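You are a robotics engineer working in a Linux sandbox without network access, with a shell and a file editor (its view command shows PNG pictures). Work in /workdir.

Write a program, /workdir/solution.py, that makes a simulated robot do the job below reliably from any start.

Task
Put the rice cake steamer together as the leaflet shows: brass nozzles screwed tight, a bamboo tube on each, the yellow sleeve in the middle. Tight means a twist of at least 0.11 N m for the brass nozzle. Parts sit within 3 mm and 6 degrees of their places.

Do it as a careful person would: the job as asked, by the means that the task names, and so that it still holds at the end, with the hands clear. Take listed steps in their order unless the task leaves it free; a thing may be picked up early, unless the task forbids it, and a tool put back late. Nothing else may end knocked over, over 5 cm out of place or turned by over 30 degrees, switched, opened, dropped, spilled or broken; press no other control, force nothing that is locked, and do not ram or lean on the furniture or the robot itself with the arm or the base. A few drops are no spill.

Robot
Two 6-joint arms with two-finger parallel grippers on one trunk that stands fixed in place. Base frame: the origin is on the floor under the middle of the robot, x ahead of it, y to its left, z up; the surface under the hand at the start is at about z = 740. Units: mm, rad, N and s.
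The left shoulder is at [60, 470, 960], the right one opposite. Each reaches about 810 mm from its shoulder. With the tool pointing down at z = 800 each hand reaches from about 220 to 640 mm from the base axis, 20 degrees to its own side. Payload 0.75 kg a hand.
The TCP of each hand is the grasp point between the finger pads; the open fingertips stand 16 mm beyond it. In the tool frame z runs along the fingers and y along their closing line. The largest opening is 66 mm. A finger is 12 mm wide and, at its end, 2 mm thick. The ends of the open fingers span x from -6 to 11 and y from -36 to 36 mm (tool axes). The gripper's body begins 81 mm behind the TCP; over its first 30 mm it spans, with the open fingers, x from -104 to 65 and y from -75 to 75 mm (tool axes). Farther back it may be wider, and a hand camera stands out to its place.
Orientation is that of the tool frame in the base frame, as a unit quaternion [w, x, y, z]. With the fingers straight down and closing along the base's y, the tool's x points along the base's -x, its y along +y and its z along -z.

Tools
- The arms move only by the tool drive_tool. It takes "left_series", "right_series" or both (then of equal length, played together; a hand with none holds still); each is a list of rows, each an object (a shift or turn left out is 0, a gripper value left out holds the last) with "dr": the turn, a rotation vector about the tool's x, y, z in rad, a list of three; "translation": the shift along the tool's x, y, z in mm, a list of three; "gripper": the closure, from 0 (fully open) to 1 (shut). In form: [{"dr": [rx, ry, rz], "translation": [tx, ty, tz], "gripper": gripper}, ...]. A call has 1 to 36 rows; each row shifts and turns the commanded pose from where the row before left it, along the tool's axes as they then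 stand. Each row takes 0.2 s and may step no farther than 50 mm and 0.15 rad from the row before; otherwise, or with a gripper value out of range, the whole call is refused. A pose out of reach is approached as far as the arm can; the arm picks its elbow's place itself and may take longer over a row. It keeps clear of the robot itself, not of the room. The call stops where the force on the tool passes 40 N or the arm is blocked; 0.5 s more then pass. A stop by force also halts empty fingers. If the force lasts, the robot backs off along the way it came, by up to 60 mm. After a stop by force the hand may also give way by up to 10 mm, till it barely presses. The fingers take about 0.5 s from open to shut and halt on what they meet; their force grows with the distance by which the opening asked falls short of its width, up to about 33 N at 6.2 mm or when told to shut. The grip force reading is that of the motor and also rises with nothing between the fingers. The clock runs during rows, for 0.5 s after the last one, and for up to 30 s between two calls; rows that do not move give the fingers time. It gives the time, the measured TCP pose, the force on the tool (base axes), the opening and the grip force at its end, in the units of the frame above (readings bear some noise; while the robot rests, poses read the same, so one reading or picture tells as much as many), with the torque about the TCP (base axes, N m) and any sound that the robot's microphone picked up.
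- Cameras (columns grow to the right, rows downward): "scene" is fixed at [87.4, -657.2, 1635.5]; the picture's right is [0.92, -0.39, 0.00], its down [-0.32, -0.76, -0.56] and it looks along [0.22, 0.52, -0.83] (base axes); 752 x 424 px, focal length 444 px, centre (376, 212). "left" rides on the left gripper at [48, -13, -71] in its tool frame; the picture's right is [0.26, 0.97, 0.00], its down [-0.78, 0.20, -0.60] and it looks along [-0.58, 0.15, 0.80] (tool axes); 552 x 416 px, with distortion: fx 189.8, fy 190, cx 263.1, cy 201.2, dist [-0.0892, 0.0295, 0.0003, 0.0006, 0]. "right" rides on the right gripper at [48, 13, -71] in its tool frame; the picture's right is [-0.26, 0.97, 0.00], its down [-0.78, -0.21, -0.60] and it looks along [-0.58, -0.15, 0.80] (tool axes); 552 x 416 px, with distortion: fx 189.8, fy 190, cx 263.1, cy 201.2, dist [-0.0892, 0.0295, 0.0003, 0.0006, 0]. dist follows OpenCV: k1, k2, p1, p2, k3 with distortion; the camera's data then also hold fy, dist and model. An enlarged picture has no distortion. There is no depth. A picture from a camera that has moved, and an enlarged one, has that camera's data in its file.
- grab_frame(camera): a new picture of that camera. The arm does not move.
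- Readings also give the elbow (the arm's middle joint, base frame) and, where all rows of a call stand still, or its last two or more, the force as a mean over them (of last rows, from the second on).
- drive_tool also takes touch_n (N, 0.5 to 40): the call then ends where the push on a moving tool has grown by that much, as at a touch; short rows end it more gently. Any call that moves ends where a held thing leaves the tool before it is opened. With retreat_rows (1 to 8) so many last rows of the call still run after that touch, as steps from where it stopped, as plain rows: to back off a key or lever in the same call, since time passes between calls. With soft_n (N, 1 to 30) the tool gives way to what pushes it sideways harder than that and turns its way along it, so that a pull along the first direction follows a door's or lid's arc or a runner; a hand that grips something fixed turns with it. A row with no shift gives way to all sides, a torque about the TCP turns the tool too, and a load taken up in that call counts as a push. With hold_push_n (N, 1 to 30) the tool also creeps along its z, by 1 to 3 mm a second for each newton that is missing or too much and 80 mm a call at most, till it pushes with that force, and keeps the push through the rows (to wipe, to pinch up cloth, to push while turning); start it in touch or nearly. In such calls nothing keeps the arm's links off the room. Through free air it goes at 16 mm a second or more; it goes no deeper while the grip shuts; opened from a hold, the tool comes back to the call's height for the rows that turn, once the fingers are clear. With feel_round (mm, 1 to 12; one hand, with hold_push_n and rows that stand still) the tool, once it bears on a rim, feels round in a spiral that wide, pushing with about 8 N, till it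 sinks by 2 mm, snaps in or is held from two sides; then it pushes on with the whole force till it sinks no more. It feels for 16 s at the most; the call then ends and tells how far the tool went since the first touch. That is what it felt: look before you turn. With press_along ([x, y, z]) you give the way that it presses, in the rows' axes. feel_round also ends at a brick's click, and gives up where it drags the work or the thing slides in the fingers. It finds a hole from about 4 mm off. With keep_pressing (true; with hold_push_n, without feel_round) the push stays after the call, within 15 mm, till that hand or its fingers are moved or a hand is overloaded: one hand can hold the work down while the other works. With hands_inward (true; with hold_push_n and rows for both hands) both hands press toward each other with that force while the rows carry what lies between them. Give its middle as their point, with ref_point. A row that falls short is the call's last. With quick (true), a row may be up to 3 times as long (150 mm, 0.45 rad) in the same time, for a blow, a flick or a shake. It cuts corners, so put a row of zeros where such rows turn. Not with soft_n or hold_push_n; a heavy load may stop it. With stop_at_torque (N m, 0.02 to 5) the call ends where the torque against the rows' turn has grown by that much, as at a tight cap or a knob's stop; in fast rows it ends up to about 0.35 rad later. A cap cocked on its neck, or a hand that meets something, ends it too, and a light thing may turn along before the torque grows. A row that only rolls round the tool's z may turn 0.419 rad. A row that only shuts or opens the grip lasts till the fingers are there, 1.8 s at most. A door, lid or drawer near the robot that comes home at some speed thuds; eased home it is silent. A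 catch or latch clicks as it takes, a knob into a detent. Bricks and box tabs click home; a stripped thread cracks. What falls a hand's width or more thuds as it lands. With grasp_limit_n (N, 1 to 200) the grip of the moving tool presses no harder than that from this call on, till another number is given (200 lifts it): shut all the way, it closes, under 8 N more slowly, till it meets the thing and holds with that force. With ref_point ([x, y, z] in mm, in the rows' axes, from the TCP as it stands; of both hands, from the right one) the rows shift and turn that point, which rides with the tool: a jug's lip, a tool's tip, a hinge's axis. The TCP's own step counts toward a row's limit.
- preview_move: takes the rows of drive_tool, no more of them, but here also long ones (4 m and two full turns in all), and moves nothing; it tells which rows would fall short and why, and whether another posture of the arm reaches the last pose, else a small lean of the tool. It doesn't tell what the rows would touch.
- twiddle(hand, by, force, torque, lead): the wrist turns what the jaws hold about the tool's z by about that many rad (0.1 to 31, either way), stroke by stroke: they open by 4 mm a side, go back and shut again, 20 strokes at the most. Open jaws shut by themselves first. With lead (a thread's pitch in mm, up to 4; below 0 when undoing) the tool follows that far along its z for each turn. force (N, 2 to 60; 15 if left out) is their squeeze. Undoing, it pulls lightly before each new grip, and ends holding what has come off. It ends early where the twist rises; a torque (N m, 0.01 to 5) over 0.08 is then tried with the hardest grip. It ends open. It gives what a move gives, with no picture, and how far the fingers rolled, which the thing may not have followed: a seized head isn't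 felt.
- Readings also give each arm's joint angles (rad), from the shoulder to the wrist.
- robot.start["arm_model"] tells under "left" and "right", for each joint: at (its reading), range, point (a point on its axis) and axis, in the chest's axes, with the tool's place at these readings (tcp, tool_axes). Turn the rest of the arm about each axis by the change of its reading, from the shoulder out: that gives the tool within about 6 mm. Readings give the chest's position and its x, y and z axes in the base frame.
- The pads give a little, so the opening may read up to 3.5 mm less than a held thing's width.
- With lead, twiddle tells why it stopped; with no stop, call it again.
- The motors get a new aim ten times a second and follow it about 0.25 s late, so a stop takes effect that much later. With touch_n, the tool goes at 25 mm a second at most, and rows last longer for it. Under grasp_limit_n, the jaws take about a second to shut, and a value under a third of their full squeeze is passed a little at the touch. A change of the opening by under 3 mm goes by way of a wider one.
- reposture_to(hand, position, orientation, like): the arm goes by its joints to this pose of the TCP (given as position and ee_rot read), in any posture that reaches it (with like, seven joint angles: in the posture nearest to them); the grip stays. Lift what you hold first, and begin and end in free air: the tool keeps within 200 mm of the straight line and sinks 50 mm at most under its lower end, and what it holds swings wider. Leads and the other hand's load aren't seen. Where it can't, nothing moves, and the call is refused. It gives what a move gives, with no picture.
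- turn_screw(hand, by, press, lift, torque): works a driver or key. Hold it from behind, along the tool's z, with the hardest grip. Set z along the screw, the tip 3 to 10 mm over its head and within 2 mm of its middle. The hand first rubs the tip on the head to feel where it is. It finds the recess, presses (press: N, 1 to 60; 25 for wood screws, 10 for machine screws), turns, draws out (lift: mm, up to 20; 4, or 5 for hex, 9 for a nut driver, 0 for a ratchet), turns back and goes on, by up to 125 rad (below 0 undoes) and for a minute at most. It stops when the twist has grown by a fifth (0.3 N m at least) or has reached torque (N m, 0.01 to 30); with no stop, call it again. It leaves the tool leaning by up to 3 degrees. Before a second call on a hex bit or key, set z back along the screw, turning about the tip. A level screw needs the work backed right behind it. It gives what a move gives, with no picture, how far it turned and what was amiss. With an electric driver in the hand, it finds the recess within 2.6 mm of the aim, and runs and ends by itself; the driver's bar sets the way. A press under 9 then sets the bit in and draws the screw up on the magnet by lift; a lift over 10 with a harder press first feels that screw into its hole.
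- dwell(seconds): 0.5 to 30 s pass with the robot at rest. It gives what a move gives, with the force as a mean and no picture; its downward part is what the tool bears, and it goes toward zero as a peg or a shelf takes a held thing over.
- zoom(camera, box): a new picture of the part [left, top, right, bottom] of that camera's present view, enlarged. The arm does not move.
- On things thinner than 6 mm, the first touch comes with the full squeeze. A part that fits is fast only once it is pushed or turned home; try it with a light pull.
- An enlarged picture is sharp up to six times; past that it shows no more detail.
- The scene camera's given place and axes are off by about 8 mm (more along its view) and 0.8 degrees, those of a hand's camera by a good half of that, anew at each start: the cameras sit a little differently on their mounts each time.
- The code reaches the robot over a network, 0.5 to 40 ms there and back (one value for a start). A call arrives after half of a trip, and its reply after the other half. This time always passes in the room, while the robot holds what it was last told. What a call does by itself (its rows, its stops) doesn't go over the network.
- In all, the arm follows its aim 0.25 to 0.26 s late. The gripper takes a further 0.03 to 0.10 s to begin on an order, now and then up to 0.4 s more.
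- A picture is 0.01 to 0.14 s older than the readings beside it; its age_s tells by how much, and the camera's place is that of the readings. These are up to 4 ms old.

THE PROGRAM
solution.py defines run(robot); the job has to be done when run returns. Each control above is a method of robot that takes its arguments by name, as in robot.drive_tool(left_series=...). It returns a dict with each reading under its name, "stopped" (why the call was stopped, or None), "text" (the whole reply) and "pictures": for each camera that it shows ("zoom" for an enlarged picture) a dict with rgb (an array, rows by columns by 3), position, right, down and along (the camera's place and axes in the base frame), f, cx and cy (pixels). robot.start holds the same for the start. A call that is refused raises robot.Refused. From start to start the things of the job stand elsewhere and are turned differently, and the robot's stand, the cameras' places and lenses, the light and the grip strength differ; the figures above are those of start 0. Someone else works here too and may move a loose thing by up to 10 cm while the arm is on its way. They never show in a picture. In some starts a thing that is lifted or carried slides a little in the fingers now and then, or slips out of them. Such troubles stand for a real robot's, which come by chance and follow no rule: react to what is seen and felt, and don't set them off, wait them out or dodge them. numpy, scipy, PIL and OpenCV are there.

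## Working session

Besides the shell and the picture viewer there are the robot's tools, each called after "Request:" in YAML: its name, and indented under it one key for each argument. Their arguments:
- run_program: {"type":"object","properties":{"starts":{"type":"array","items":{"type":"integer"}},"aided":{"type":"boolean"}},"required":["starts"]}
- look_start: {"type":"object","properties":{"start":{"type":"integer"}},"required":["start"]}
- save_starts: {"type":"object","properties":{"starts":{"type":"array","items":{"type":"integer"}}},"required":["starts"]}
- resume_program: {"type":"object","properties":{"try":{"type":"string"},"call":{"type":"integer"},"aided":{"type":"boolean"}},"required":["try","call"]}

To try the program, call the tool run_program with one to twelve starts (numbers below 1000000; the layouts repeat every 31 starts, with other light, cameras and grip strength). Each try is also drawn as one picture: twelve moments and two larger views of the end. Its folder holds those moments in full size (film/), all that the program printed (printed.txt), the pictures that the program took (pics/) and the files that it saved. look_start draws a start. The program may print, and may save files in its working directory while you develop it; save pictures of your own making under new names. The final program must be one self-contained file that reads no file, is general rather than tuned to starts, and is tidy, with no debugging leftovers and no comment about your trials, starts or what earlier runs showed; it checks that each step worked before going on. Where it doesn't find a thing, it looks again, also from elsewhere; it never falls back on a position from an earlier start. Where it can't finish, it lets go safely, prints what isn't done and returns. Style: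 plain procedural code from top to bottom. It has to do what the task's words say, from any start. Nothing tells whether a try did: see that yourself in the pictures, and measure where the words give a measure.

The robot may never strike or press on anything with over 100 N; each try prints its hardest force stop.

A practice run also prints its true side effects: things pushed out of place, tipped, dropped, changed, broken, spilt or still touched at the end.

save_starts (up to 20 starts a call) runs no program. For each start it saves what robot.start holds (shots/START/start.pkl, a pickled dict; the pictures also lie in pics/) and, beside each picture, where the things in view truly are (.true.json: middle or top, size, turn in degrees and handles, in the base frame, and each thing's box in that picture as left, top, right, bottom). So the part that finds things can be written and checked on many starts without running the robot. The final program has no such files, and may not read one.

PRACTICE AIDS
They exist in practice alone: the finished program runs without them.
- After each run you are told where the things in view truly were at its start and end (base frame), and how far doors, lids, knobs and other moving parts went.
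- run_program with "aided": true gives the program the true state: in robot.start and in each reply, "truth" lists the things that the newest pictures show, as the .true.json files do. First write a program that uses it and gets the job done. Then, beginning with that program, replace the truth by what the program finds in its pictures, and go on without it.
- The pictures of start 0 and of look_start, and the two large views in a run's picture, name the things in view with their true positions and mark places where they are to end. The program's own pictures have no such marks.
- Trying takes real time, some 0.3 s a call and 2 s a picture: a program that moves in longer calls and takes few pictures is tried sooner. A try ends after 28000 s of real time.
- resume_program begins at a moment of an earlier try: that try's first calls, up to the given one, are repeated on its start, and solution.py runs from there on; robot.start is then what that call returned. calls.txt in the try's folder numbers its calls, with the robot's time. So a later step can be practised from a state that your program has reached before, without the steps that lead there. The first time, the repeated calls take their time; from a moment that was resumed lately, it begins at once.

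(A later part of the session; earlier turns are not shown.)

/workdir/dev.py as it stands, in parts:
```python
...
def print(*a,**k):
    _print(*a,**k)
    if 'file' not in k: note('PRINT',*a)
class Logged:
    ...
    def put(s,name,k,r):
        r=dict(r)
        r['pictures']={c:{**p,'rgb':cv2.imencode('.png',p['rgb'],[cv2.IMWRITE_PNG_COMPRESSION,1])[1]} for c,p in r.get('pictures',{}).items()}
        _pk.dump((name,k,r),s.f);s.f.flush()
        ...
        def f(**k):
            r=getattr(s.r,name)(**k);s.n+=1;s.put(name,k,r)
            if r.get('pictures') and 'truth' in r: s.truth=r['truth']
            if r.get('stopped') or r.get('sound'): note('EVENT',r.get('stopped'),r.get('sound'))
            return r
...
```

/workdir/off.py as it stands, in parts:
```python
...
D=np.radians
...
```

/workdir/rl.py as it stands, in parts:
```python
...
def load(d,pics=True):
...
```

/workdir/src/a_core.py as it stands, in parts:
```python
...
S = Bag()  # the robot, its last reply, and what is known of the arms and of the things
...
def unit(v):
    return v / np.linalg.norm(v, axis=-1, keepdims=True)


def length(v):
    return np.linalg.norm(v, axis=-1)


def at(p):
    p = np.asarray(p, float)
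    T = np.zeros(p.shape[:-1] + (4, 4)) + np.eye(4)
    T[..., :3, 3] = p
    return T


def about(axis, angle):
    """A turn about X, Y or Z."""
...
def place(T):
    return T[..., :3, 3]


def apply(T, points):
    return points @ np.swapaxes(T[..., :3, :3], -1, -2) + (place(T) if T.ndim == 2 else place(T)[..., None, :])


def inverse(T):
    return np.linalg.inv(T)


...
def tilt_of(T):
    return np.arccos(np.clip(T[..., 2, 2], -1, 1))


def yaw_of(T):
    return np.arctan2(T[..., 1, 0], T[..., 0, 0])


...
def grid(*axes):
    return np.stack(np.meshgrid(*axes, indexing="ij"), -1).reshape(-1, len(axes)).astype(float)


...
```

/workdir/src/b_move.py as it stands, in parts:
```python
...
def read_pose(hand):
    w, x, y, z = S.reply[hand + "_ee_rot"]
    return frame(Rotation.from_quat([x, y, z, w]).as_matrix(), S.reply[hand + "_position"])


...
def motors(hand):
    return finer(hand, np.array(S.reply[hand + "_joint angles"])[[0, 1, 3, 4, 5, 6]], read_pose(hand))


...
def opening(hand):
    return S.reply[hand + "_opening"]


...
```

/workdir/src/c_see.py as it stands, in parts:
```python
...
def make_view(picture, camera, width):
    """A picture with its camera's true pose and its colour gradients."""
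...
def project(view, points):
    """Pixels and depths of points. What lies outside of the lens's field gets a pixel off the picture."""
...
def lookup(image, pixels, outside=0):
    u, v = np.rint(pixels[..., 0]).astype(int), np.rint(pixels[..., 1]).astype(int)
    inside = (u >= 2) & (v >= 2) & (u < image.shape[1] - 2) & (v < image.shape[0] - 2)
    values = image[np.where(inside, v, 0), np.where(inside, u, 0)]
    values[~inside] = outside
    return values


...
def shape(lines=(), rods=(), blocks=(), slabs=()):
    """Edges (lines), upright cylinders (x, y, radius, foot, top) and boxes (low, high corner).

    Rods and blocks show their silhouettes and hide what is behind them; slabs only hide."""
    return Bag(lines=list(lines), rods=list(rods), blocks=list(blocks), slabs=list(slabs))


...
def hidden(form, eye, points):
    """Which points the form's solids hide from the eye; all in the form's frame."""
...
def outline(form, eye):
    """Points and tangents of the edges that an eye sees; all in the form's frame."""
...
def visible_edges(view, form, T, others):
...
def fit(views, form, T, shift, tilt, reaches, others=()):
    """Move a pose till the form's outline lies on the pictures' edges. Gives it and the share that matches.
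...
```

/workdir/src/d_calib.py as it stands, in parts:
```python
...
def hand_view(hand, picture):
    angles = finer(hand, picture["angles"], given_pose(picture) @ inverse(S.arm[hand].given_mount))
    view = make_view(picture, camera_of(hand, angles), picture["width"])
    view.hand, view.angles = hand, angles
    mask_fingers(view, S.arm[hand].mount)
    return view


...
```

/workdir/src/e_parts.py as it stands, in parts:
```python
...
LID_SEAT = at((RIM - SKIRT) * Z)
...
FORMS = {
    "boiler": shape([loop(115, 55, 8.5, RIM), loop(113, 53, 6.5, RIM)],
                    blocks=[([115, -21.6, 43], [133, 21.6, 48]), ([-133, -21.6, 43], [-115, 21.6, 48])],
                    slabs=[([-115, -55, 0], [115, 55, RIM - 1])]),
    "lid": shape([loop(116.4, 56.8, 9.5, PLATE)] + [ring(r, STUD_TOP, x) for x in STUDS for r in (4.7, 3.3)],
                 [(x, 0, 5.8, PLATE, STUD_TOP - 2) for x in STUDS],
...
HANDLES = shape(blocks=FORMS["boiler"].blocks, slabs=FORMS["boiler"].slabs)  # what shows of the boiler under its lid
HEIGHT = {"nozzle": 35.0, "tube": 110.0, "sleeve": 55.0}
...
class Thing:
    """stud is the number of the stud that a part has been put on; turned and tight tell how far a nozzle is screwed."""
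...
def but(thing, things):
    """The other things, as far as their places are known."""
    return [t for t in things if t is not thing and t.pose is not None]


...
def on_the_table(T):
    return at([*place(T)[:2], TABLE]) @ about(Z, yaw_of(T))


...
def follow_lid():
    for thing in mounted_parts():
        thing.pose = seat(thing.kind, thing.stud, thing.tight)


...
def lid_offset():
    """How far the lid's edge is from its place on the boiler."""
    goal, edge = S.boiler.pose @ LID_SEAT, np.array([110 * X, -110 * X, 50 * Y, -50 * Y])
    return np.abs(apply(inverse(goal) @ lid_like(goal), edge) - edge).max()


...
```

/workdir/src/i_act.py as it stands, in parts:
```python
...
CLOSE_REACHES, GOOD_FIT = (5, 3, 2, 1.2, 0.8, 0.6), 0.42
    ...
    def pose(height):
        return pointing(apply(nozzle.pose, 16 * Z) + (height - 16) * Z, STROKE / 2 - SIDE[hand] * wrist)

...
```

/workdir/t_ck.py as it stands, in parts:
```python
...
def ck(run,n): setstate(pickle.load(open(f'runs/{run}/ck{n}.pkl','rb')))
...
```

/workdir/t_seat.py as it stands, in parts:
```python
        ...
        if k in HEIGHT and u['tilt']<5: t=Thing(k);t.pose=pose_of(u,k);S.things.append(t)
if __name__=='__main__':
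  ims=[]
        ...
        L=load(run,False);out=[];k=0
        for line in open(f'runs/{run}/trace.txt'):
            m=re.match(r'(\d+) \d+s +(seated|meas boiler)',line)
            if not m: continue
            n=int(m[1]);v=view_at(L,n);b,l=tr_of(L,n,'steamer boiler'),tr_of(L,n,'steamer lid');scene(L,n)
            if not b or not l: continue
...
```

View /workdir/m.png

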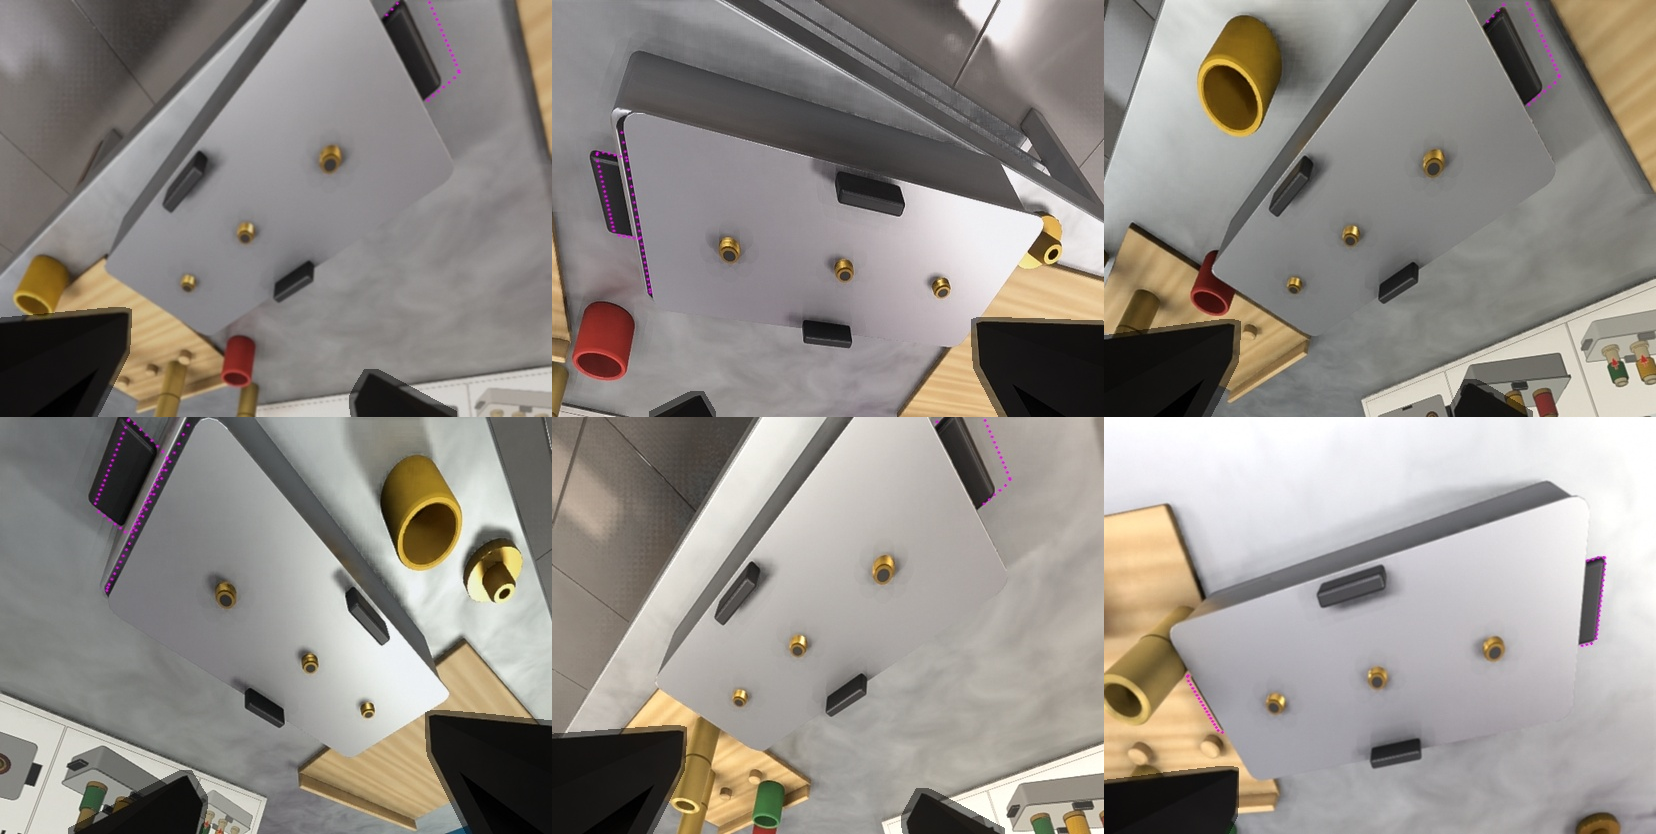

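```bash
cd /workdir; ls runs | tr '\n' ' '; echo; cat > t_seat2.py <<'EOF'
exec(open('t_ck.py').read())
import re,os
CZ={'boiler':32.5,'lid':14.5,'nozzle':17.5,'tube':55,'sleeve':27.5}
def view_at(L,n):
    name,k,r=L[n];S.reply=L[n-1][2];h=k['camera'];pic=dict(r['pictures']['zoom'])
    pic['rgb']=cv2.imdecode(pic['rgb'],1) if pic['rgb'].ndim<3 else pic['rgb']
    return hand_view(h,{**pic,"angles": motors(h), "width": opening(h), "tool": read_pose(h)})
def tr_of(L,n,name):
    for m in range(n,0,-1):
        u=[u for u in L[m][2].get('truth') or [] if u['name']==name]
        if u and L[m][2].get('pictures'): return u[0]
def pose_of(u,kind): return at(np.array(u['centre'])-CZ[kind]*Z)@about(Z,D(u['yaw']))
if __name__=='__main__':
    out=[]
    for run in sorted(os.listdir('runs')):
        if run[:3] not in('026','027','028','030') or not os.path.exists(f'runs/{run}/trace.txt'): continue
        L=load(run,False);cks=sorted(int(f[2:-4]) for f in os.listdir('runs/'+run) if f.startswith('ck'))
        prev=None
        for line in open(f'runs/{run}/trace.txt'):
            m=re.match(r'(\d+) \d+s +meas lid \[(.*?)\] z\[(.*?)\] yaw(\S+)',line)
            if m: prev=m
            m=re.match(r'(\d+) \d+s +seated (\w+)',line)
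            if not m: continue
            n=int(m[1])
            try: ck(run,max(c for c in cks if c<n));v=view_at(L,n)
            except Exception as e: print(run,n,'skip',repr(e));continue
            b,l=tr_of(L,n,'steamer boiler'),tr_of(L,n,'steamer lid')
            p=np.array(prev[2].split(),float);z=D(np.array(prev[3].split(),float))
            S.lid.pose=at(p)@about(Y,z[0])@about(X,-z[1])@about(Z,D(float(prev[4])));follow_lid()
            T,sh=fit([v],S.lid.form,S.lid.pose,(4,4,2),(2,2,3),CLOSE_REACHES[2:],but(S.lid,S.things));S.lid.pose=T;follow_lid()
            d=(np.array(b['centre'])-l['centre'])@T[:3,:3];d[2]=l['centre'][2]-811
            vv=Bag(**{k:x for k,x in vars(v).items() if k not in('gx','gy','rgb','usable')},png=cv2.imencode('.png',v.rgb)[1],us=np.packbits(v.usable))
            out.append(Bag(run=run,n=n,view=vv,old=m[2],true=d,tilt=l['tilt'],dyaw=(b['yaw']-l['yaw']+90)%180-90,share=sh,things=[(t.kind,t.pose,t.stud) for t in S.things]))
        print(run,len(out),flush=True)
    pickle.dump(out,open('seats.pkl','wb'))
EOF
time python t_seat2.py 2>&1 | tail -40
```

```text
005_start0 006_start1 007_start13 007_start3 007_start4 007_start6 007_start8 007_start9 008_start2 009_start2 010_start2 011_start2 012_start2 013_start2 014_start2 015_start2 016_start2 017_start2 018_start2 019_start2 020_start0 020_start1 020_start11 020_start14 020_start15 020_start2 020_start4 020_start5 020_start6 020_start7 020_start8 020_start9 021_start10 021_start2 021_start3 022_start2 023_start0 023_start1 023_start10 023_start4 023_start5 023_start6 023_start8 023_start9 024_start10 025_start0 025_start1 025_start10 025_start11 025_start13 025_start14 025_start15 025_start5 025_start8 025_start9 026_start1 026_start10 026_start11 026_start12 026_start13 026_start14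 026_start15 026_start3 026_start7 026_start8 027_start0 027_start2 027_start4 027_start5 027_start6 027_start7 027_start8 027_start9 028_start32 028_start34 028_start41 028_start42 028_start43 028_start44 028_start45 028_start46 029_start34 030_start33 030_start35 030_start38 030_start40 
026_start7 775 skip AttributeError("'types.SimpleNamespace' object has no attribute 'shift'")
026_start7 779 skip AttributeError("'types.SimpleNamespace' object has no attribute 'shift'")
026_start7 854 skip AttributeError("'types.SimpleNamespace' object has no attribute 'shift'")
026_start7 929 skip AttributeError("'types.SimpleNamespace' object has no attribute 'shift'")
026_start7 1004 skip AttributeError("'types.SimpleNamespace' object has no attribute 'shift'")
026_start7 1080 skip AttributeError("'types.SimpleNamespace' object has no attribute 'shift'")
026_start7 1154 skip AttributeError("'types.SimpleNamespace' object has no attribute 'shift'")
026_start7 1229 skip AttributeError("'types.SimpleNamespace' object has no attribute 'shift'")
026_start7 1303 skip AttributeError("'types.SimpleNamespace' object has no attribute 'shift'")
026_start7 1377 skip AttributeError("'types.SimpleNamespace' object has no attribute 'shift'")
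026_start7 0
026_start8 359 skip AttributeError("'types.SimpleNamespace' object has no attribute 'shift'")
026_start8 363 skip AttributeError("'types.SimpleNamespace' object has no attribute 'shift'")
026_start8 367 skip AttributeError("'types.SimpleNamespace' object has no attribute 'shift'")
026_start8 407 skip AttributeError("'types.SimpleNamespace' object has no attribute 'shift'")
026_start8 606 skip AttributeError("'types.SimpleNamespace' object has no attribute 'shift'")
026_start8 610 skip AttributeError("'types.SimpleNamespace' object has no attribute 'shift'")
026_start8 1151 skip AttributeError("'types.SimpleNamespace' object has no attribute 'shift'")
026_start8 1156 skip AttributeError("'types.SimpleNamespace' object has no attribute 'shift'")
026_start8 0
027_start0 2
027_start2 5
027_start4 7
027_start5 10
027_start6 21
027_start7 24
027_start8 26
027_start9 29
028_start32 36
028_start34 59
028_start41 67
028_start42 74
028_start43 84
028_start44 92
028_start45 99
028_start46 109
030_start33 120
030_start35 135
030_start38 153
030_start40 164
real	0m49.797s
user	0m15.699s
sys	0m33.449s
```

```bash
cd /workdir; cat > t_seat3.py <<'EOF'
exec(open('t_ck.py').read())
A=pickle.load(open('seats.pkl','rb'))
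def setup(c):
    v=c.view;rgb=cv2.imdecode(v.png,1);w=make_view({'rgb':rgb,'f':1,'cx':0,'cy':0},None,None)
    v=Bag(**vars(v),rgb=rgb,gx=w.gx,gy=w.gy,usable=np.unpackbits(v.us)[:rgb.size//3].reshape(rgb.shape[:2])>0)
    S.things=[]
    for k,T,s in c.things: t=Thing(k);t.pose=T;t.stud=s;S.things.append(t)
    S.boiler,S.lid=S.things[:2];return v
def handle_scan(view,guess,others):
    light = np.log(cv2.GaussianBlur(view.rgb.mean(2, dtype=np.float32), (0, 0), 1) + 10)
    eye=place(view.camera)
    edges=outline(HANDLES,apply(inverse(guess),eye));edges=edges[np.abs(edges[:,0])>116]
    if not len(edges): return np.zeros(2),0,0,0
    across=unit(np.cross(edges[:,3:],edges[:,:3]-apply(inverse(guess),eye)))
    centres=np.sign(edges[:,:1])*124*X+45.5*Z
    out=across*np.sign(((edges[:,:3]-centres)*across).sum(1,keepdims=True))
    r=np.arange(-13,13.1,1.0);shifts=grid(r,r,[0])
    P=edges[:,:3]+shifts[:,None]
    inner,outer=(apply(guess,P+s*out) for s in (-1.2,1.2))
    shown=np.ones(P.shape[:2],bool)
    for pts in (inner,outer):
        shown&=lookup(view.usable,project(view,pts)[0],False)
        for o in others:
            back=inverse(o.pose);shown&=~hidden(o.form,apply(back,eye),apply(back,pts.reshape(-1,3))).reshape(P.shape[:2])
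    a,b=(lookup(light,project(view,p)[0]) for p in (inner,outer))
    c=(b-a).clip(-0.3,0.7)*shown
    k=c.sum(1).argmax();ends=np.abs(edges[:,4])>0.9;sides=np.abs(edges[:,3])>0.9
    sc=c.sum(1);far=np.abs(shifts-shifts[k]).max(1)>3.5
    return shifts[k,:2],c[k,ends].sum(),c[k,sides].sum(),sc[k]-sc[far].max()
if __name__=='__main__':
  R=[]
  for c in A:
    v=setup(c);o=but(S.boiler,S.things)
    g1=on_the_table(S.lid.pose);g2=S.lid.pose@inverse(LID_SEAT);g3=at(place(S.lid.pose)-57*Z)@about(Z,yaw_of(S.lid.pose))
    r=[handle_scan(v,g,o) for g in (g1,g2,g3)];R.append(r)
    print(c.run[1:3]+c.run[9:],c.n,c.old[0],'true',c.true.round(0).astype(int),c.tilt,c.dyaw,f'z{S.lid.pose[2,3]-797:.1f} T{np.degrees(tilt_of(S.lid.pose)):.1f}',*[f'| {x[0].astype(int)} {x[1]:.0f} {x[2]:.0f} m{x[3]:.1f}' for x in r])
  pickle.dump(R,open('seatR.pkl','wb'))
EOF
time python t_seat3.py > a.txt; sed -E 's/ +/ /g; s/\[ /[/g' a.txt | awk -F'|' '{print $1 "|" $2 "|" $4}'
```

```text
270 194 T true [1 0 0] 0 0.0 z-0.0 T0.3 | [2 1] 11 8 m9.2 | [2 1] 11 8 m9.2
270 810 T true [1 0 0] 0 0.0 z0.4 T0.2 | [2 -1] 8 6 m4.6 | [2 -1] 8 6 m4.5
272 118 T true [0 1 0] 0 -1.0 z1.2 T0.5 | [-1 -1] 10 8 m7.7 | [-1 -1] 10 8 m7.3
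272 189 T true [0 1 0] 0 -1.0 z0.6 T0.6 | [-1 -1] 9 8 m8.2 | [0 -1] 10 8 m7.5
272 808 T true [0 -1 0] 0 1.0 z0.6 T0.6 | [-2 -1] 11 8 m7.6 | [-2 0] 11 7 m7.3
274 184 T true [0 1 0] 0 0.0 z0.8 T0.5 | [-1 0] 10 8 m6.9 | [-1 1] 10 8 m7.1
274 787 T true [0 0 0] 0 1.0 z0.3 T0.5 | [-2 0] 10 8 m8.3 | [-2 0] 10 8 m8.3
275 167 T true [1 -1 0] 0 0.0 z1.0 T0.7 | [-1 0] 11 4 m6.0 | [-1 1] 11 4 m5.4
275 240 T true [1 0 0] 0 0.0 z1.4 T0.4 | [2 -1] 10 7 m5.3 | [1 0] 10 7 m4.9
275 864 T true [0 0 0] 0 0.0 z1.1 T0.6 | [1 -2] 11 5 m4.7 | [1 -1] 11 5 m4.7
276 124 F true [0 5 5] 4 0.0 z3.8 T4.1 | [-1 4] 8 5 m5.3 | [-1 6] 7 5 m4.3
276 128 F true [0 5 5] 4 0.0 z4.2 T4.3 | [0 6] 8 3 m1.6 | [1 8] 8 3 m1.4
276 132 F true [0 5 5] 4 0.0 z3.5 T4.4 | [2 4] 8 2 m0.9 | [2 8] 8 2 m0.7
276 166 T true [1 2 0] 0 0.0 z-1.4 T1.2 | [0 0] 11 4 m4.2 | [1 1] 14 3 m5.5
276 379 F true [1 1 0] 0 1.0 z-1.4 T1.5 | [-1 1] 12 3 m1.6 | [0 1] 13 2 m4.5
276 382 T true [1 0 0] 0 1.0 z-0.4 T0.4 | [-1 1] 11 3 m4.3 | [-1 1] 11 3 m4.4
276 453 F true [1 0 0] 0 1.0 z1.0 T0.4 | [0 0] 17 2 m2.3 | [0 0] 11 2 m1.9
276 457 T true [1 0 0] 0 1.0 z-0.1 T0.2 | [2 -1] 12 3 m0.9 | [2 -1] 12 3 m1.2
276 483 T true [-1 -1 0] 0 0.0 z-0.3 T0.7 | [-2 -1] 11 6 m6.7 | [-2 -1] 11 6 m7.1
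276 948 T true [0 0 0] 0 0.0 z0.1 T0.2 | [2 -1] 12 3 m1.1 | [2 -1] 11 2 m0.2
276 1119 T true [0 0 0] 0 0.0 z0.3 T0.5 | [2 -1] 12 3 m1.6 | [2 -1] 11 3 m1.3
277 123 T true [1 0 0] 0 0.0 z0.1 T0.1 | [2 0] 10 4 m4.7 | [2 0] 10 4 m4.9
277 713 F true [0 0 0] 0 1.0 z1.0 T0.1 | [1 -1] 8 3 m2.1 | [0 0] 7 3 m2.3
277 718 T true [0 0 0] 0 1.0 z2.0 T0.3 | [1 -2] 10 7 m5.1 | [1 -1] 10 6 m4.4
278 136 T true [0 0 0] 0 0.0 z-2.3 T0.8 | [1 1] 11 7 m5.6 | [1 0] 11 8 m5.7
278 765 T true [-2 -1 0] 0 1.0 z-1.7 T0.5 | [1 -1] 10 6 m3.4 | [1 -1] 10 7 m4.6
279 184 T true [0 -1 0] 0 0.0 z-1.0 T0.4 | [2 0] 11 7 m6.4 | [2 -1] 11 8 m6.5
279 565 T true [0 0 0] 0 1.0 z-1.4 T0.6 | [1 0] 11 8 m7.0 | [1 -1] 11 8 m7.5
279 920 T true [0 0 0] 0 1.0 z-0.1 T0.1 | [2 -1] 11 5 m5.2 | [2 -1] 11 5 m5.3
2832 114 T true [0 0 0] 0 0.0 z0.0 T0.3 | [2 1] 8 8 m8.2 | [2 1] 8 8 m8.3
2832 460 T true [-1 0 0] 0 0.0 z-0.9 T0.4 | [1 0] 8 8 m7.8 | [1 -1] 8 8 m7.6
2832 538 T true [-1 0 0] 0 0.0 z-0.6 T0.3 | [1 0] 8 8 m7.6 | [1 -1] 7 8 m7.9
2832 617 T true [-1 0 0] 0 0.0 z-0.9 T0.4 | [1 -1] 8 7 m6.8 | [1 -1] 8 8 m7.6
2832 709 T true [-1 0 0] 0 0.0 z-1.0 T0.4 | [1 0] 7 7 m5.8 | [1 -1] 7 7 m4.9
2832 1022 T true [1 0 0] 0 1.0 z-0.6 T0.3 | [2 -1] 8 8 m6.8 | [2 -1] 8 8 m7.3
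2832 1197 T true [1 0 0] 0 1.0 z-0.3 T0.2 | [2 -1] 8 7 m6.4 | [2 -1] 8 7 m6.4
2834 148 T true [1 0 0] 0 0.0 z-0.3 T0.0 | [1 0] 11 8 m6.9 | [1 0] 11 8 m7.2
2834 365 T true [-1 0 0] 0 1.0 z-0.3 T0.2 | [1 -1] 9 8 m6.6 | [1 -1] 10 8 m6.7
2834 469 T true [0 1 0] 0 0.0 z-0.1 T0.2 | [1 1] 10 7 m6.4 | [1 0] 10 8 m6.4
2834 837 T true [0 0 0] 0 0.0 z-0.7 T0.3 | [1 -1] 10 8 m6.3 | [1 -1] 10 8 m6.5
2834 922 T true [0 0 0] 0 0.0 z-0.8 T0.4 | [1 -1] 10 8 m6.2 | [1 -1] 10 8 m6.9
2834 1022 T true [0 0 0] 0 0.0 z-0.5 T0.2 | [2 -1] 12 3 m1.2 | [2 -1] 12 3 m1.0
2834 1087 T true [0 0 0] 0 0.0 z-0.4 T0.3 | [1 -1] 10 8 m6.8 | [1 -1] 10 8 m7.0
2834 1152 N true [0 0 0] 0 0.0 z0.2 T0.2 | [1 -13] 8 0 m1.0 | [1 -13] 8 0 m1.1
2834 1156 T true [0 0 0] 0 0.0 z-0.4 T0.3 | [-1 1] 9 6 m5.5 | [-1 1] 9 6 m5.7
2834 1221 T true [0 0 0] 0 0.0 z-0.6 T0.1 | [-2 2] 11 3 m4.1 | [-2 1] 11 3 m4.1
2834 1289 F true [0 1 0] 0 0.0 z-1.3 T2.1 | [2 -1] 10 2 m2.7 | [1 -1] 10 2 m3.1
2834 1293 N true [0 0 0] 0 0.0 z-1.4 T0.6 | [-1 0] 4 3 m2.2 | [-1 1] 4 3 m2.4
2834 1297 T true [0 0 0] 0 0.0 z-0.7 T0.4 | [1 -1] 10 8 m6.5 | [1 -1] 10 8 m6.7
2834 1365 T true [0 0 0] 0 0.0 z0.5 T0.3 | [-1 1] 9 3 m3.7 | [-2 1] 8 3 m2.4
2834 1430 N true [0 0 0] 0 0.0 z-0.2 T0.2 | [2 -1] 11 3 m1.4 | [2 -1] 11 3 m1.6
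2834 1434 T true [0 0 0] 0 0.0 z-0.8 T0.2 | [1 0] 11 6 m4.7 | [1 -1] 11 6 m5.0
2834 1499 T true [0 0 0] 0 0.0 z-0.3 T0.2 | [-1 1] 10 4 m2.2 | [-1 1] 10 4 m2.3
2834 1564 N true [0 1 0] 0 0.0 z-1.7 T1.3 | [2 0] 9 1 m3.1 | [0 1] 9 1 m2.3
2834 1568 N true [0 0 0] 0 0.0 z-1.2 T0.6 | [-1 -1] 4 3 m2.1 | [-1 0] 4 3 m2.1
2834 1572 N true [0 0 0] 0 0.0 z-0.2 T0.2 | [-1 1] 6 3 m2.7 | [-1 1] 6 3 m2.6
2834 1577 T true [0 0 0] 0 0.0 z-0.1 T0.3 | [2 -1] 11 2 m3.1 | [1 -2] 11 3 m3.1
2834 1643 N true [0 0 0] 0 0.0 z-0.7 T0.1 | [3 0] 16 2 m2.7 | [2 -1] 16 1 m2.3
2834 1646 T true [0 0 0] 0 0.0 z-0.4 T0.1 | [-1 1] 11 5 m4.5 | [-1 1] 11 5 m5.2
2841 174 T true [-1 -1 0] 0 0.0 z1.5 T0.4 | [0 0] 11 6 m6.6 | [1 -1] 11 6 m6.9
2841 528 T true [1 0 0] 0 0.0 z-1.3 T0.6 | [-2 1] 11 3 m3.6 | [-1 2] 11 3 m3.2
2841 608 T true [1 0 0] 0 0.0 z-1.2 T0.5 | [-2 1] 11 4 m4.1 | [-1 2] 11 4 m3.9
2841 823 T true [0 0 0] 0 0.0 z-1.2 T0.7 | [-2 1] 11 4 m4.4 | [-1 2] 11 3 m3.3
2841 961 T true [0 0 0] 0 0.0 z-0.3 T0.7 | [3 0] 16 2 m1.8 | [3 -1] 16 1 m0.8
2841 1051 T true [0 0 0] 0 0.0 z1.0 T0.4 | [2 -1] 11 4 m5.1 | [2 -1] 11 3 m5.1
2841 1148 T true [0 0 0] 0 0.0 z1.5 T0.4 | [1 0] 11 5 m5.5 | [2 -1] 11 4 m5.7
2841 1324 T true [0 0 0] 0 0.0 z-0.8 T0.6 | [-2 1] 11 3 m3.8 | [-1 2] 10 4 m3.7
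2842 148 T true [1 1 0] 0 0.0 z-0.3 T0.8 | [1 1] 14 4 m3.8 | [1 0] 15 4 m5.8
2842 516 T true [0 -1 0] 0 1.0 z0.8 T1.0 | [0 0] 15 3 m4.5 | [2 0] 11 3 m4.9
2842 762 T true [0 0 0] 0 0.0 z0.5 T0.6 | [-1 0] 15 3 m2.5 | [-2 0] 11 3 m1.3
2842 839 T true [0 0 0] 0 0.0 z1.0 T0.6 | [-2 0] 10 3 m3.7 | [-3 1] 10 3 m3.9
2842 1239 T true [1 0 0] 0 0.0 z0.7 T0.5 | [-1 0] 8 3 m3.8 | [-1 0] 8 3 m3.5
2842 1352 T true [1 0 0] 0 0.0 z0.8 T0.4 | [1 -1] 15 4 m4.7 | [2 -1] 12 3 m3.7
2842 1417 T true [1 0 0] 0 0.0 z0.3 T0.3 | [0 1] 16 3 m2.5 | [0 1] 15 3 m2.9
2843 205 F true [1 1 0] 0 0.0 z0.2 T0.7 | [0 0] 9 6 m4.9 | [0 0] 9 6 m4.9
2843 209 T true [1 1 0] 0 0.0 z0.3 T0.2 | [2 1] 6 4 m3.1 | [2 1] 6 4 m3.1
2843 570 N true [0 0 0] 0 1.0 z0.3 T0.3 | [-13 -4] 11 0 m0.0 | [2 0] 14 1 m0.9
2843 573 T true [0 0 0] 0 1.0 z1.1 T0.2 | [2 -2] 11 5 m4.8 | [2 -1] 11 5 m4.6
2843 651 N true [0 0 0] 0 1.0 z-1.9 T0.5 | [3 0] 11 1 m1.6 | [2 -1] 15 1 m2.0
2843 655 T true [0 0 0] 0 1.0 z-0.2 T0.3 | [2 -1] 11 8 m7.6 | [2 -1] 11 8 m8.0
2843 705 N true [-1 0 0] 0 0.0 z-0.3 T0.8 | [2 1] 10 2 m2.4 | [2 1] 10 2 m2.4
2843 708 T true [0 0 0] 0 0.0 z-1.2 T0.7 | [2 1] 10 4 m2.6 | [2 1] 10 4 m2.8
2843 951 T true [1 1 0] 0 1.0 z-0.0 T0.2 | [2 -1] 11 4 m4.3 | [2 -1] 11 4 m4.3
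2843 1170 T true [1 1 0] 0 1.0 z0.8 T0.5 | [2 -2] 11 4 m4.4 | [2 -2] 11 4 m4.4
2844 256 T true [-1 1 0] 0 0.0 z1.8 T0.6 | [-1 0] 7 6 m5.2 | [-1 1] 7 5 m4.0
2844 328 T true [-1 1 0] 0 0.0 z1.7 T0.7 | [-1 0] 11 8 m9.0 | [-1 0] 11 8 m7.8
2844 678 T true [0 0 0] 0 1.0 z-1.0 T0.4 | [2 -1] 9 6 m5.4 | [2 -1] 9 6 m5.0
2844 907 T true [-1 -1 0] 0 0.0 z0.4 T0.4 | [0 0] 9 3 m3.0 | [1 0] 11 3 m3.3
2844 1106 F true [0 0 0] 0 0.0 z1.0 T0.3 | [4 -1] 7 3 m2.6 | [2 0] 6 4 m2.0
2844 1110 N true [1 1 0] 0 0.0 z-0.7 T1.3 | [2 0] 10 2 m1.7 | [1 0] 11 2 m2.0
2844 1113 T true [0 0 0] 0 0.0 z-0.9 T0.4 | [2 -1] 11 4 m3.7 | [2 -1] 11 4 m4.3
2844 1195 T true [0 0 0] 0 0.0 z-0.9 T0.3 | [2 -1] 11 5 m5.8 | [2 -1] 11 5 m6.0
2845 246 T true [0 0 0] 0 0.0 z0.7 T0.5 | [2 1] 6 4 m4.1 | [2 1] 6 4 m3.9
2845 584 T true [0 0 0] 0 1.0 z-0.3 T0.2 | [-9 11] 6 -0 m0.0 | [-10 -8] 4 1 m0.0
2845 666 T true [0 0 0] 0 1.0 z-0.4 T0.3 | [-4 5] 6 -0 m0.0 | [-3 10] 6 -0 m0.0
2845 751 T true [0 0 0] 0 1.0 z-0.5 T0.3 | [-2 13] 6 -0 m0.5 | [1 9] 5 -0 m0.1
2845 816 T true [0 0 0] 0 1.0 z-0.2 T0.5 | [1 -1] 3 2 m2.3 | [1 -1] 3 2 m2.2
2845 1070 T true [0 0 0] 0 1.0 z0.1 T0.4 | [1 -1] 2 2 m1.1 | [1 -1] 2 2 m0.9
2845 1281 T true [0 0 0] 0 1.0 z0.3 T0.3 | [1 -2] 2 1 m1.2 | [1 -1] 2 1 m1.5
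2846 137 F true [1 1 0] 0 0.0 z1.6 T0.5 | [-1 0] 4 5 m3.7 | [-1 1] 4 5 m4.0
2846 141 T true [2 1 0] 0 0.0 z-0.6 T0.9 | [3 1] 8 4 m3.0 | [3 0] 9 5 m3.3
2846 364 T true [0 0 0] 0 0.0 z-1.7 T0.4 | [2 -1] 11 3 m3.5 | [2 -1] 11 3 m3.9
2846 444 T true [0 0 0] 0 0.0 z-1.6 T0.6 | [2 -1] 11 3 m3.6 | [2 -1] 11 3 m3.8
2846 524 N true [0 0 0] 0 0.0 z-1.8 T0.1 | [-3 2] 11 1 m0.3 | [-2 1] 8 1 m0.5
2846 527 N true [0 0 0] 0 0.0 z-2.1 T0.6 | [2 -1] 12 2 m3.7 | [1 -1] 12 2 m3.0
2846 531 N true [0 0 0] 0 0.0 z1.0 T0.4 | [-7 -12] 6 1 m0.6 | [-7 -11] 6 1 m0.5
2846 535 T true [0 0 0] 0 0.0 z-1.9 T0.6 | [2 -1] 11 4 m3.8 | [2 -2] 11 4 m4.5
2846 971 T true [0 0 0] 0 0.0 z-1.6 T1.0 | [2 -1] 11 3 m3.9 | [1 -2] 11 2 m3.1
2846 1115 T true [0 0 0] 0 0.0 z-1.9 T0.7 | [2 -1] 11 4 m4.2 | [1 -2] 11 5 m5.0
3033 124 N true [-8 -1 0] 0 0.0 z1.3 T0.8 | [-9 -2] 11 4 m4.6 | [-9 -1] 10 3 m3.6
3033 128 F true [-8 0 0] 0 0.0 z0.0 T0.5 | [-11 -1] 10 5 m3.7 | [-11 -1] 10 5 m3.8
3033 132 N true [-8 0 0] 0 0.0 z-1.4 T0.4 | [-13 11] 3 1 m0.4 | [-13 11] 2 2 m0.2
3033 135 N true [-8 -1 0] 0 0.0 z-1.3 T0.4 | [7 -13] 11 0 m0.7 | [7 -10] 12 -0 m0.2
3033 139 F true [-8 0 0] 0 0.0 z-0.1 T0.4 | [-7 -1] 5 4 m0.9 | [-7 -1] 5 4 m1.1
3033 441 T true [0 1 0] 0 0.0 z0.6 T0.4 | [0 0] 13 4 m5.1 | [-1 1] 12 3 m5.2
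3033 546 T true [0 1 0] 0 0.0 z0.1 T0.2 | [-1 1] 11 4 m5.0 | [-1 1] 11 4 m5.3
3033 1011 T true [0 1 0] 0 0.0 z0.2 T0.1 | [-2 0] 11 5 m5.8 | [-2 1] 11 5 m6.2
3033 1063 T true [1 1 0] 0 0.0 z0.3 T0.2 | [-1 0] 11 4 m5.9 | [-1 1] 11 5 m6.4
3033 1157 T true [-1 -1 0] 0 0.0 z0.1 T0.2 | [-3 -1] 12 4 m5.4 | [-3 -1] 12 3 m5.3
3033 1237 T true [-1 -1 0] 0 0.0 z0.1 T0.2 | [-3 -1] 11 4 m5.7 | [-3 -1] 11 4 m5.6
3035 182 N true [-8 0 0] 0 0.0 z1.0 T0.4 | [-9 0] 10 3 m4.0 | [-9 1] 10 3 m4.2
3035 187 T true [-8 0 0] 0 0.0 z-0.8 T0.5 | [-7 1] 11 7 m5.5 | [-7 0] 11 6 m5.0
3035 670 T true [-7 -1 0] 0 0.0 z0.1 T1.2 | [-6 -1] 11 3 m3.4 | [-6 -1] 11 3 m3.4
3035 722 N true [-7 0 0] 0 0.0 z0.2 T1.6 | [-5 0] 10 3 m3.5 | [-5 0] 11 3 m3.3
3035 725 N true [-8 1 0] 0 0.0 z-1.0 T0.4 | [-6 1] 11 6 m5.4 | [-7 0] 11 5 m4.2
3035 730 N true [-8 1 0] 0 0.0 z-0.6 T0.4 | [-6 1] 10 3 m3.7 | [-6 1] 10 3 m3.7
3035 734 N true [-8 0 0] 0 0.0 z-1.3 T0.3 | [11 3] 11 0 m0.1 | [11 2] 11 0 m0.2
3035 738 T true [-8 1 0] 0 0.0 z-1.2 T0.5 | [-6 1] 8 1 m2.7 | [-8 0] 11 1 m1.7
3035 829 N true [-9 -2 0] 0 0.0 z-0.2 T0.6 | [-9 -2] 7 1 m0.5 | [-9 -3] 7 0 m0.6
3035 834 N true [-8 -2 0] 0 0.0 z-1.0 T0.5 | [-6 -1] 11 6 m5.1 | [-7 -1] 11 6 m5.1
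3035 837 N true [-8 -1 0] 0 0.0 z-1.7 T0.4 | [-6 0] 10 2 m3.6 | [-7 -1] 11 3 m3.5
3035 841 N true [-8 -2 0] 0 0.0 z-1.1 T0.1 | [-6 -1] 11 3 m4.3 | [-6 -1] 11 3 m4.3
3035 845 N true [-8 -2 0] 0 0.0 z-0.1 T0.8 | [-9 -1] 10 2 m1.9 | [-9 0] 10 2 m2.0
3035 923 N true [-9 0 0] 0 0.0 z0.1 T2.2 | [-9 0] 11 1 m2.2 | [-9 0] 11 1 m2.1
3035 928 T true [-8 -2 0] 0 0.0 z-0.5 T0.7 | [-6 -1] 7 4 m3.6 | [-6 -1] 7 5 m3.5
3038 117 N true [-8 1 0] 0 0.0 z1.2 T0.5 | [-9 1] 11 4 m0.0 | [-12 1] 14 3 m3.5
3038 120 N true [-8 1 0] 0 0.0 z-0.2 T0.3 | [-6 1] 9 5 m1.8 | [-6 1] 9 5 m1.8
3038 123 N true [-8 1 0] 0 0.0 z-1.5 T0.3 | [-5 -12] 13 0 m0.2 | [-6 0] 10 1 m0.2
3038 127 T true [-8 1 0] 0 0.0 z1.6 T0.3 | [-6 0] 10 7 m5.3 | [-7 1] 10 7 m4.7
3038 345 N true [-7 1 0] 0 0.0 z-1.6 T0.6 | [-5 2] 15 2 m2.0 | [-5 0] 13 1 m0.7
3038 349 T true [-7 1 0] 0 0.0 z1.6 T0.3 | [-7 0] 8 6 m3.9 | [-6 1] 8 5 m3.5
3038 833 N true [-8 -1 0] 0 0.0 z0.1 T0.3 | [-6 -1] 11 7 m5.7 | [-6 -1] 11 7 m5.7
3038 838 N true [-8 -1 0] 0 0.0 z0.6 T0.6 | [-7 -1] 10 7 m4.5 | [-7 -1] 10 7 m4.1
3038 842 N true [-8 -1 0] 0 0.0 z-0.4 T0.3 | [11 10] 11 0 m1.4 | [10 10] 11 -0 m1.5
3038 846 T true [-8 0 0] 0 0.0 z1.0 T0.4 | [-9 0] 10 2 m3.4 | [-9 -1] 10 3 m3.9
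3038 923 F true [-8 -1 0] 0 0.0 z1.3 T0.6 | [-5 -2] 14 1 m1.0 | [-5 -1] 17 1 m1.3
3038 926 N true [-8 0 0] 0 0.0 z1.1 T0.8 | [-6 -3] 7 1 m0.7 | [-13 9] 10 0 m0.6
3038 930 N true [-8 -1 0] 0 0.0 z0.6 T0.4 | [-7 -13] 11 -0 m0.0 | [-7 -11] 11 -0 m0.3
3038 933 F true [-8 0 0] 0 0.0 z-0.8 T0.2 | [-6 -1] 11 5 m5.9 | [-6 -1] 11 5 m5.3
3038 936 F true [-8 -1 0] 0 0.0 z0.9 T0.3 | [-9 -1] 11 4 m4.5 | [-9 -1] 11 4 m2.3
3038 1010 N true [-8 1 0] 0 0.0 z-1.4 T0.7 | [-6 1] 11 2 m4.5 | [-7 1] 11 3 m4.3
3038 1015 F true [-8 0 0] 0 0.0 z1.6 T0.2 | [-6 0] 9 6 m4.2 | [-7 1] 9 5 m3.6
3038 1019 T true [-8 0 0] 0 0.0 z-1.0 T0.9 | [-5 0] 11 6 m6.3 | [-6 1] 11 6 m6.3
3040 199 T true [-7 1 0] 0 0.0 z0.7 T0.5 | [-9 1] 7 2 m2.6 | [-9 2] 7 2 m2.8
3040 680 T true [-7 -1 0] 0 0.0 z-0.0 T0.7 | [-8 0] 12 3 m1.4 | [-8 0] 12 3 m1.6
3040 738 N true [-7 2 0] 0 0.0 z1.0 T1.3 | [-8 0] 13 3 m2.1 | [-8 0] 12 2 m1.5
3040 741 N true [-7 1 0] 0 0.0 z2.7 T1.3 | [-8 0] 12 1 m1.5 | [-9 2] 11 1 m1.4
3040 746 T true [-8 1 0] 0 0.0 z0.0 T0.1 | [-6 1] 9 7 m5.0 | [-6 1] 9 7 m5.1
3040 902 N true [-6 -1 0] 0 0.0 z4.1 T1.6 | [-4 -3] 11 3 m4.3 | [-2 -1] 11 3 m4.3
3040 905 N true [-5 0 0] 0 0.0 z3.3 T2.7 | [-9 1] 10 0 m0.2 | [-10 0] 9 0 m0.1
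3040 909 N true [-7 -1 0] 0 0.0 z2.5 T0.6 | [-13 11] 11 0 m0.4 | [-12 0] 11 1 m0.1
3040 912 N true [-7 -1 0] 0 0.0 z0.5 T0.4 | [-6 -1] 11 5 m5.9 | [-6 -1] 11 5 m6.3
3040 916 N true [-7 0 0] 0 0.0 z0.8 T0.6 | [-9 -1] 9 1 m0.5 | [-9 11] 8 -0 m0.1
3040 989 T true [-7 0 0] 0 0.0 z0.8 T0.4 | [-6 0] 4 4 m3.1 | [-6 0] 3 4 m2.9
real	1m0.855s
user	1m0.872s
sys	0m0.160s
```

```bash
cd /workdir; cat > t_seat4.py <<'EOF'
exec(open('t_seat3.py').read().split("\nif __name__")[0].split("def handle_scan")[0])
def find_handles(view,form,w=1.2):
    guess, eye = at(place(S.lid.pose) - place(LID_SEAT)) @ about(Z, yaw_of(S.lid.pose)), place(view.camera)
    if MODE: guess=on_the_table(S.lid.pose)
    points, tangents = visible_edges(view, form, guess, ())
    centres = apply(guess, np.mean(form.blocks, 1))
    across = unit(np.cross(tangents, points - eye))
    across *= np.sign((across * (points - centres[length(points[:, None] - centres).argmin(1)])).sum(1, keepdims=True))
    shifts = grid(np.arange(-13, 14), np.arange(-13, 14), [0]) @ guess[:3, :3].T
    probes = points + shifts[:, None] + np.multiply.outer((-w, w), across)[:, None]
    light = np.log(cv2.GaussianBlur(view.rgb.mean(2, dtype=np.float32), (0, 0), 1) + 10)
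    inner, outer = lookup(light, project(view, probes)[0])
    shown=lookup(view.usable, project(view, probes)[0], False)
    for o in but(S.boiler,S.things):
        back=inverse(o.pose);shown&=~hidden(o.form,apply(back,eye),apply(back,probes.reshape(-1,3))).reshape(shown.shape)
    scores = ((outer - inner).clip(-0.3, 0.7) * shown.all(0)).sum(1)
    best = shifts[scores.argmax()]
    return best, scores.max() - scores[length(shifts - best) > 4].max()
V=[(c,setup(c),S.things) for c in A[::1]]
for v in V: del v[1].gx,v[1].gy;v[2][:]=[t for t in v[2] if t.stud is not None or t.kind not in HEIGHT]
for MODE,xe,hy,z0,z1 in eval(sys.argv[1]):
    form=shape(blocks=[([115,-hy,z0],[xe,hy,z1]),([-xe,-hy,z0],[-115,hy,z1])],slabs=FORMS['boiler'].slabs);E=[];t0=time.time()
    for c,v,S.things in V:
        S.boiler,S.lid=S.things[:2]
        d,m=find_handles(v,form);S.boiler.pose=at(d)@on_the_table(S.lid.pose)
        E.append([*(d@S.lid.pose[:3,:3]-c.true)[:2],m,lid_offset(),abs(c.true).max()>3])
    E=np.array(E);ok=E[:,2]>2
    print(MODE,xe,hy,z0,z1,'conclusive',ok.sum(),'rms',np.sqrt((E[ok,:2]**2).mean(0)),'max',abs(E[ok,:2]).max(0),'true seats',np.percentile(E[ok&(E[:,4]==0),3],(50,80,90,97,100)),'false',np.percentile(E[ok&(E[:,4]==1),3],(0,10,50)),f'{time.time()-t0:.0f}s',flush=True)
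EOF
python t_seat4.py "[(0,133,21.6,43,48),(0,134.3,21.6,43,48),(1,134.3,21.6,43,48),(0,134.3,22.3,43,48)]" > a.txt & python t_seat4.py "[(0,134.3,21.6,41,48),(0,134.3,21.6,43,50),(0,134.3,21.6,44,50),(1,135,22,43,49)]" > b.txt; wait; cat a.txt b.txt
```

```text
0 133 21.6 43 48 conclusive 124 rms [1.53 1.02] max [3.95 2.6 ] true seats [2.   2.39 2.79 3.14 3.67] false [5.03 6.   7.  ] 49s
0 134.3 21.6 43 48 conclusive 118 rms [2.66 1.07] max [4.47 2.6 ] true seats [3.   3.01 3.77 4.   4.01] false [4.01 4.9  5.01] 55s
1 134.3 21.6 43 48 conclusive 122 rms [2.76 1.02] max [5.05 2.6 ] true seats [3.   3.67 4.   4.01 4.01] false [4.   4.03 6.  ] 55s
0 134.3 22.3 43 48 conclusive 113 rms [2.7  1.23] max [4.47 2.81] true seats [3.   3.01 4.   4.   4.01] false [4.01 5.   6.  ] 50s
0 134.3 21.6 41 48 conclusive 116 rms [2.68 1.23] max [4.37 3.14] true seats [3.   3.01 3.5  4.   4.01] false [4.03 5.   5.51] 52s
0 134.3 21.6 43 50 conclusive 118 rms [3.06 1.24] max [5.36 4.11] true seats [3.   4.   4.   4.01 5.  ] false [3.01 4.   5.  ] 56s
0 134.3 21.6 44 50 conclusive 116 rms [3.09 1.22] max [5.36 4.11] true seats [3.   4.   4.   4.37 5.  ] false [3. 4. 5.] 56s
1 135 22 43 49 conclusive 117 rms [3.6  1.13] max [5.68 3.11] true seats [4.   4.01 5.   5.   5.01] false [3. 3. 5.] 46s
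```

```bash
cd /workdir; python t_seat4.py "[(0,131.6,21.6,43,48),(1,131.6,21.6,43,48),(0,131.6,21,43,48),(0,132,21.6,43,47)]" > a.txt & python t_seat4.py "[(0,131.6,21.6,44.5,48),(0,132,21.6,42,46),(0,131,21,44,48),(1,132,21,43,47)]" > b.txt; wait; cat a.txt b.txt
```

```text
0 131.6 21.6 43 48 conclusive 128 rms [0.96 1.01] max [5.28 2.6 ] true seats [1.36 2.27 2.69 3.23 5.  ] false [7. 7. 8.] 47s
1 131.6 21.6 43 48 conclusive 126 rms [0.96 0.93] max [5.28 2.6 ] true seats [1.34 2.25 2.63 3.23 5.  ] false [7. 7. 8.] 46s
0 131.6 21 43 48 conclusive 128 rms [0.93 1.05] max [5.28 2.82] true seats [1.41 2.27 2.68 3.22 5.  ] false [7. 7. 8.] 44s
0 132 21.6 43 47 conclusive 130 rms [0.94 1.1 ] max [5.28 3.15] true seats [1.47 2.29 2.78 3.22 4.  ] false [7.   7.   7.96] 47s
0 131.6 21.6 44.5 48 conclusive 128 rms [0.93 0.95] max [5.28 2.16] true seats [1.36 2.27 2.68 3.22 4.  ] false [7. 7. 8.] 48s
0 132 21.6 42 46 conclusive 133 rms [0.91 1.39] max [5.28 3.82] true seats [1.8  2.47 3.   3.21 4.  ] false [7. 7. 8.] 46s
0 131 21 44 48 conclusive 131 rms [1.14 0.92] max [5.28 2.43] true seats [1.35 2.26 2.67 3.21 5.  ] false [7. 7. 8.] 43s
1 132 21 43 47 conclusive 135 rms [0.91 1.12] max [5.28 3.17] true seats [1.42 2.3  2.77 3.2  4.  ] false [7.   7.   7.16] 46s
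```

```bash
cd /workdir; python - <<'EOF'
import json
for t in json.load(open('shots/0/pics/000_scene.true.json'))['things']: print(t['name'],t['size'],t.get('handles'))
EOF
cat ed.py build.sh; tail -5 runs/030_start33/printed.txt; ls runs/030_start33 | head -20 | tr '\n' ' '
```

```text
steamer boiler [266.0, 110.0, 65.0] None
steamer lid [232.0, 112.0, 29.0] None
bamboo tube [29.0, 28.0, 110.0] None
red rattan sleeve [38.0, 38.0, 55.0] None
bamboo tube [29.0, 28.0, 110.0] None
yellow rattan sleeve [38.0, 38.0, 55.0] None
bamboo tube [29.0, 28.0, 110.0] None
green rattan sleeve [38.0, 38.0, 55.0] None
brass nozzle [40.0, 38.0, 35.0] None
brass nozzle [40.0, 38.0, 35.0] None
brass nozzle [40.0, 38.0, 35.0] None
nozzle board [270.0, 250.0, 32.0] None
tube board [220.0, 220.0, 32.0] None
import re
def sub(f,a,b,n=1):
    f='/workdir/src/'+f;s=open(f).read()
    assert s.count(a)>=1,(f,a[:60])
    assert n!=1 or s.count(a)==1,('many',f,a[:60])
    open(f,'w').write(s.replace(a,b))
def fn(f,name,text):
    """replace (or delete) a top-level function"""
    f='/workdir/src/'+f;s=open(f).read()
    m=re.search(r'^def '+name+r'\(.*?(?=^\S|\Z)',s.replace('\ndef '+name+'(','\ndef '+name+'(',1),re.S|re.M)
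    i=s.index('\ndef '+name+'(')+1
    m=re.search(r'\n\n\n(?=\S)',s[i:]);j=i+m.end() if m else len(s)
    text=text.strip('\n')
    s=s[:i]+((text+('\n\n\n' if m else '\n')) if text else '')+s[j:]
    open(f,'w').write(s.rstrip('\n')+'\n')
cd /workdir; cat src/*.py dev.py > solution.py
if [ -n "$1" ]; then sed -i "s/^RESUME=None/RESUME=('$1',$2)/" solution.py; fi
python -m pyflakes solution.py 2>/dev/null | head
While putting the lid on: the lid doesn't go down into its place.
While putting the lid on: the lid isn't seen where it should be.
While putting the nozzles on: the brass nozzle isn't seen where it should be.
The steamer is put together.
time 1725 cpu 148 MB 284
calls.txt ck0.pkl ck1004.pkl ck1011.pkl ck1040.pkl ck1058.pkl ck1063.pkl ck1092.pkl ck1128.pkl ck1151.pkl ck1157.pkl ck1198.pkl ck120.pkl ck1232.pkl ck1237.pkl ck139.pkl ck274.pkl ck335.pkl ck341.pkl ck402.pkl 
```

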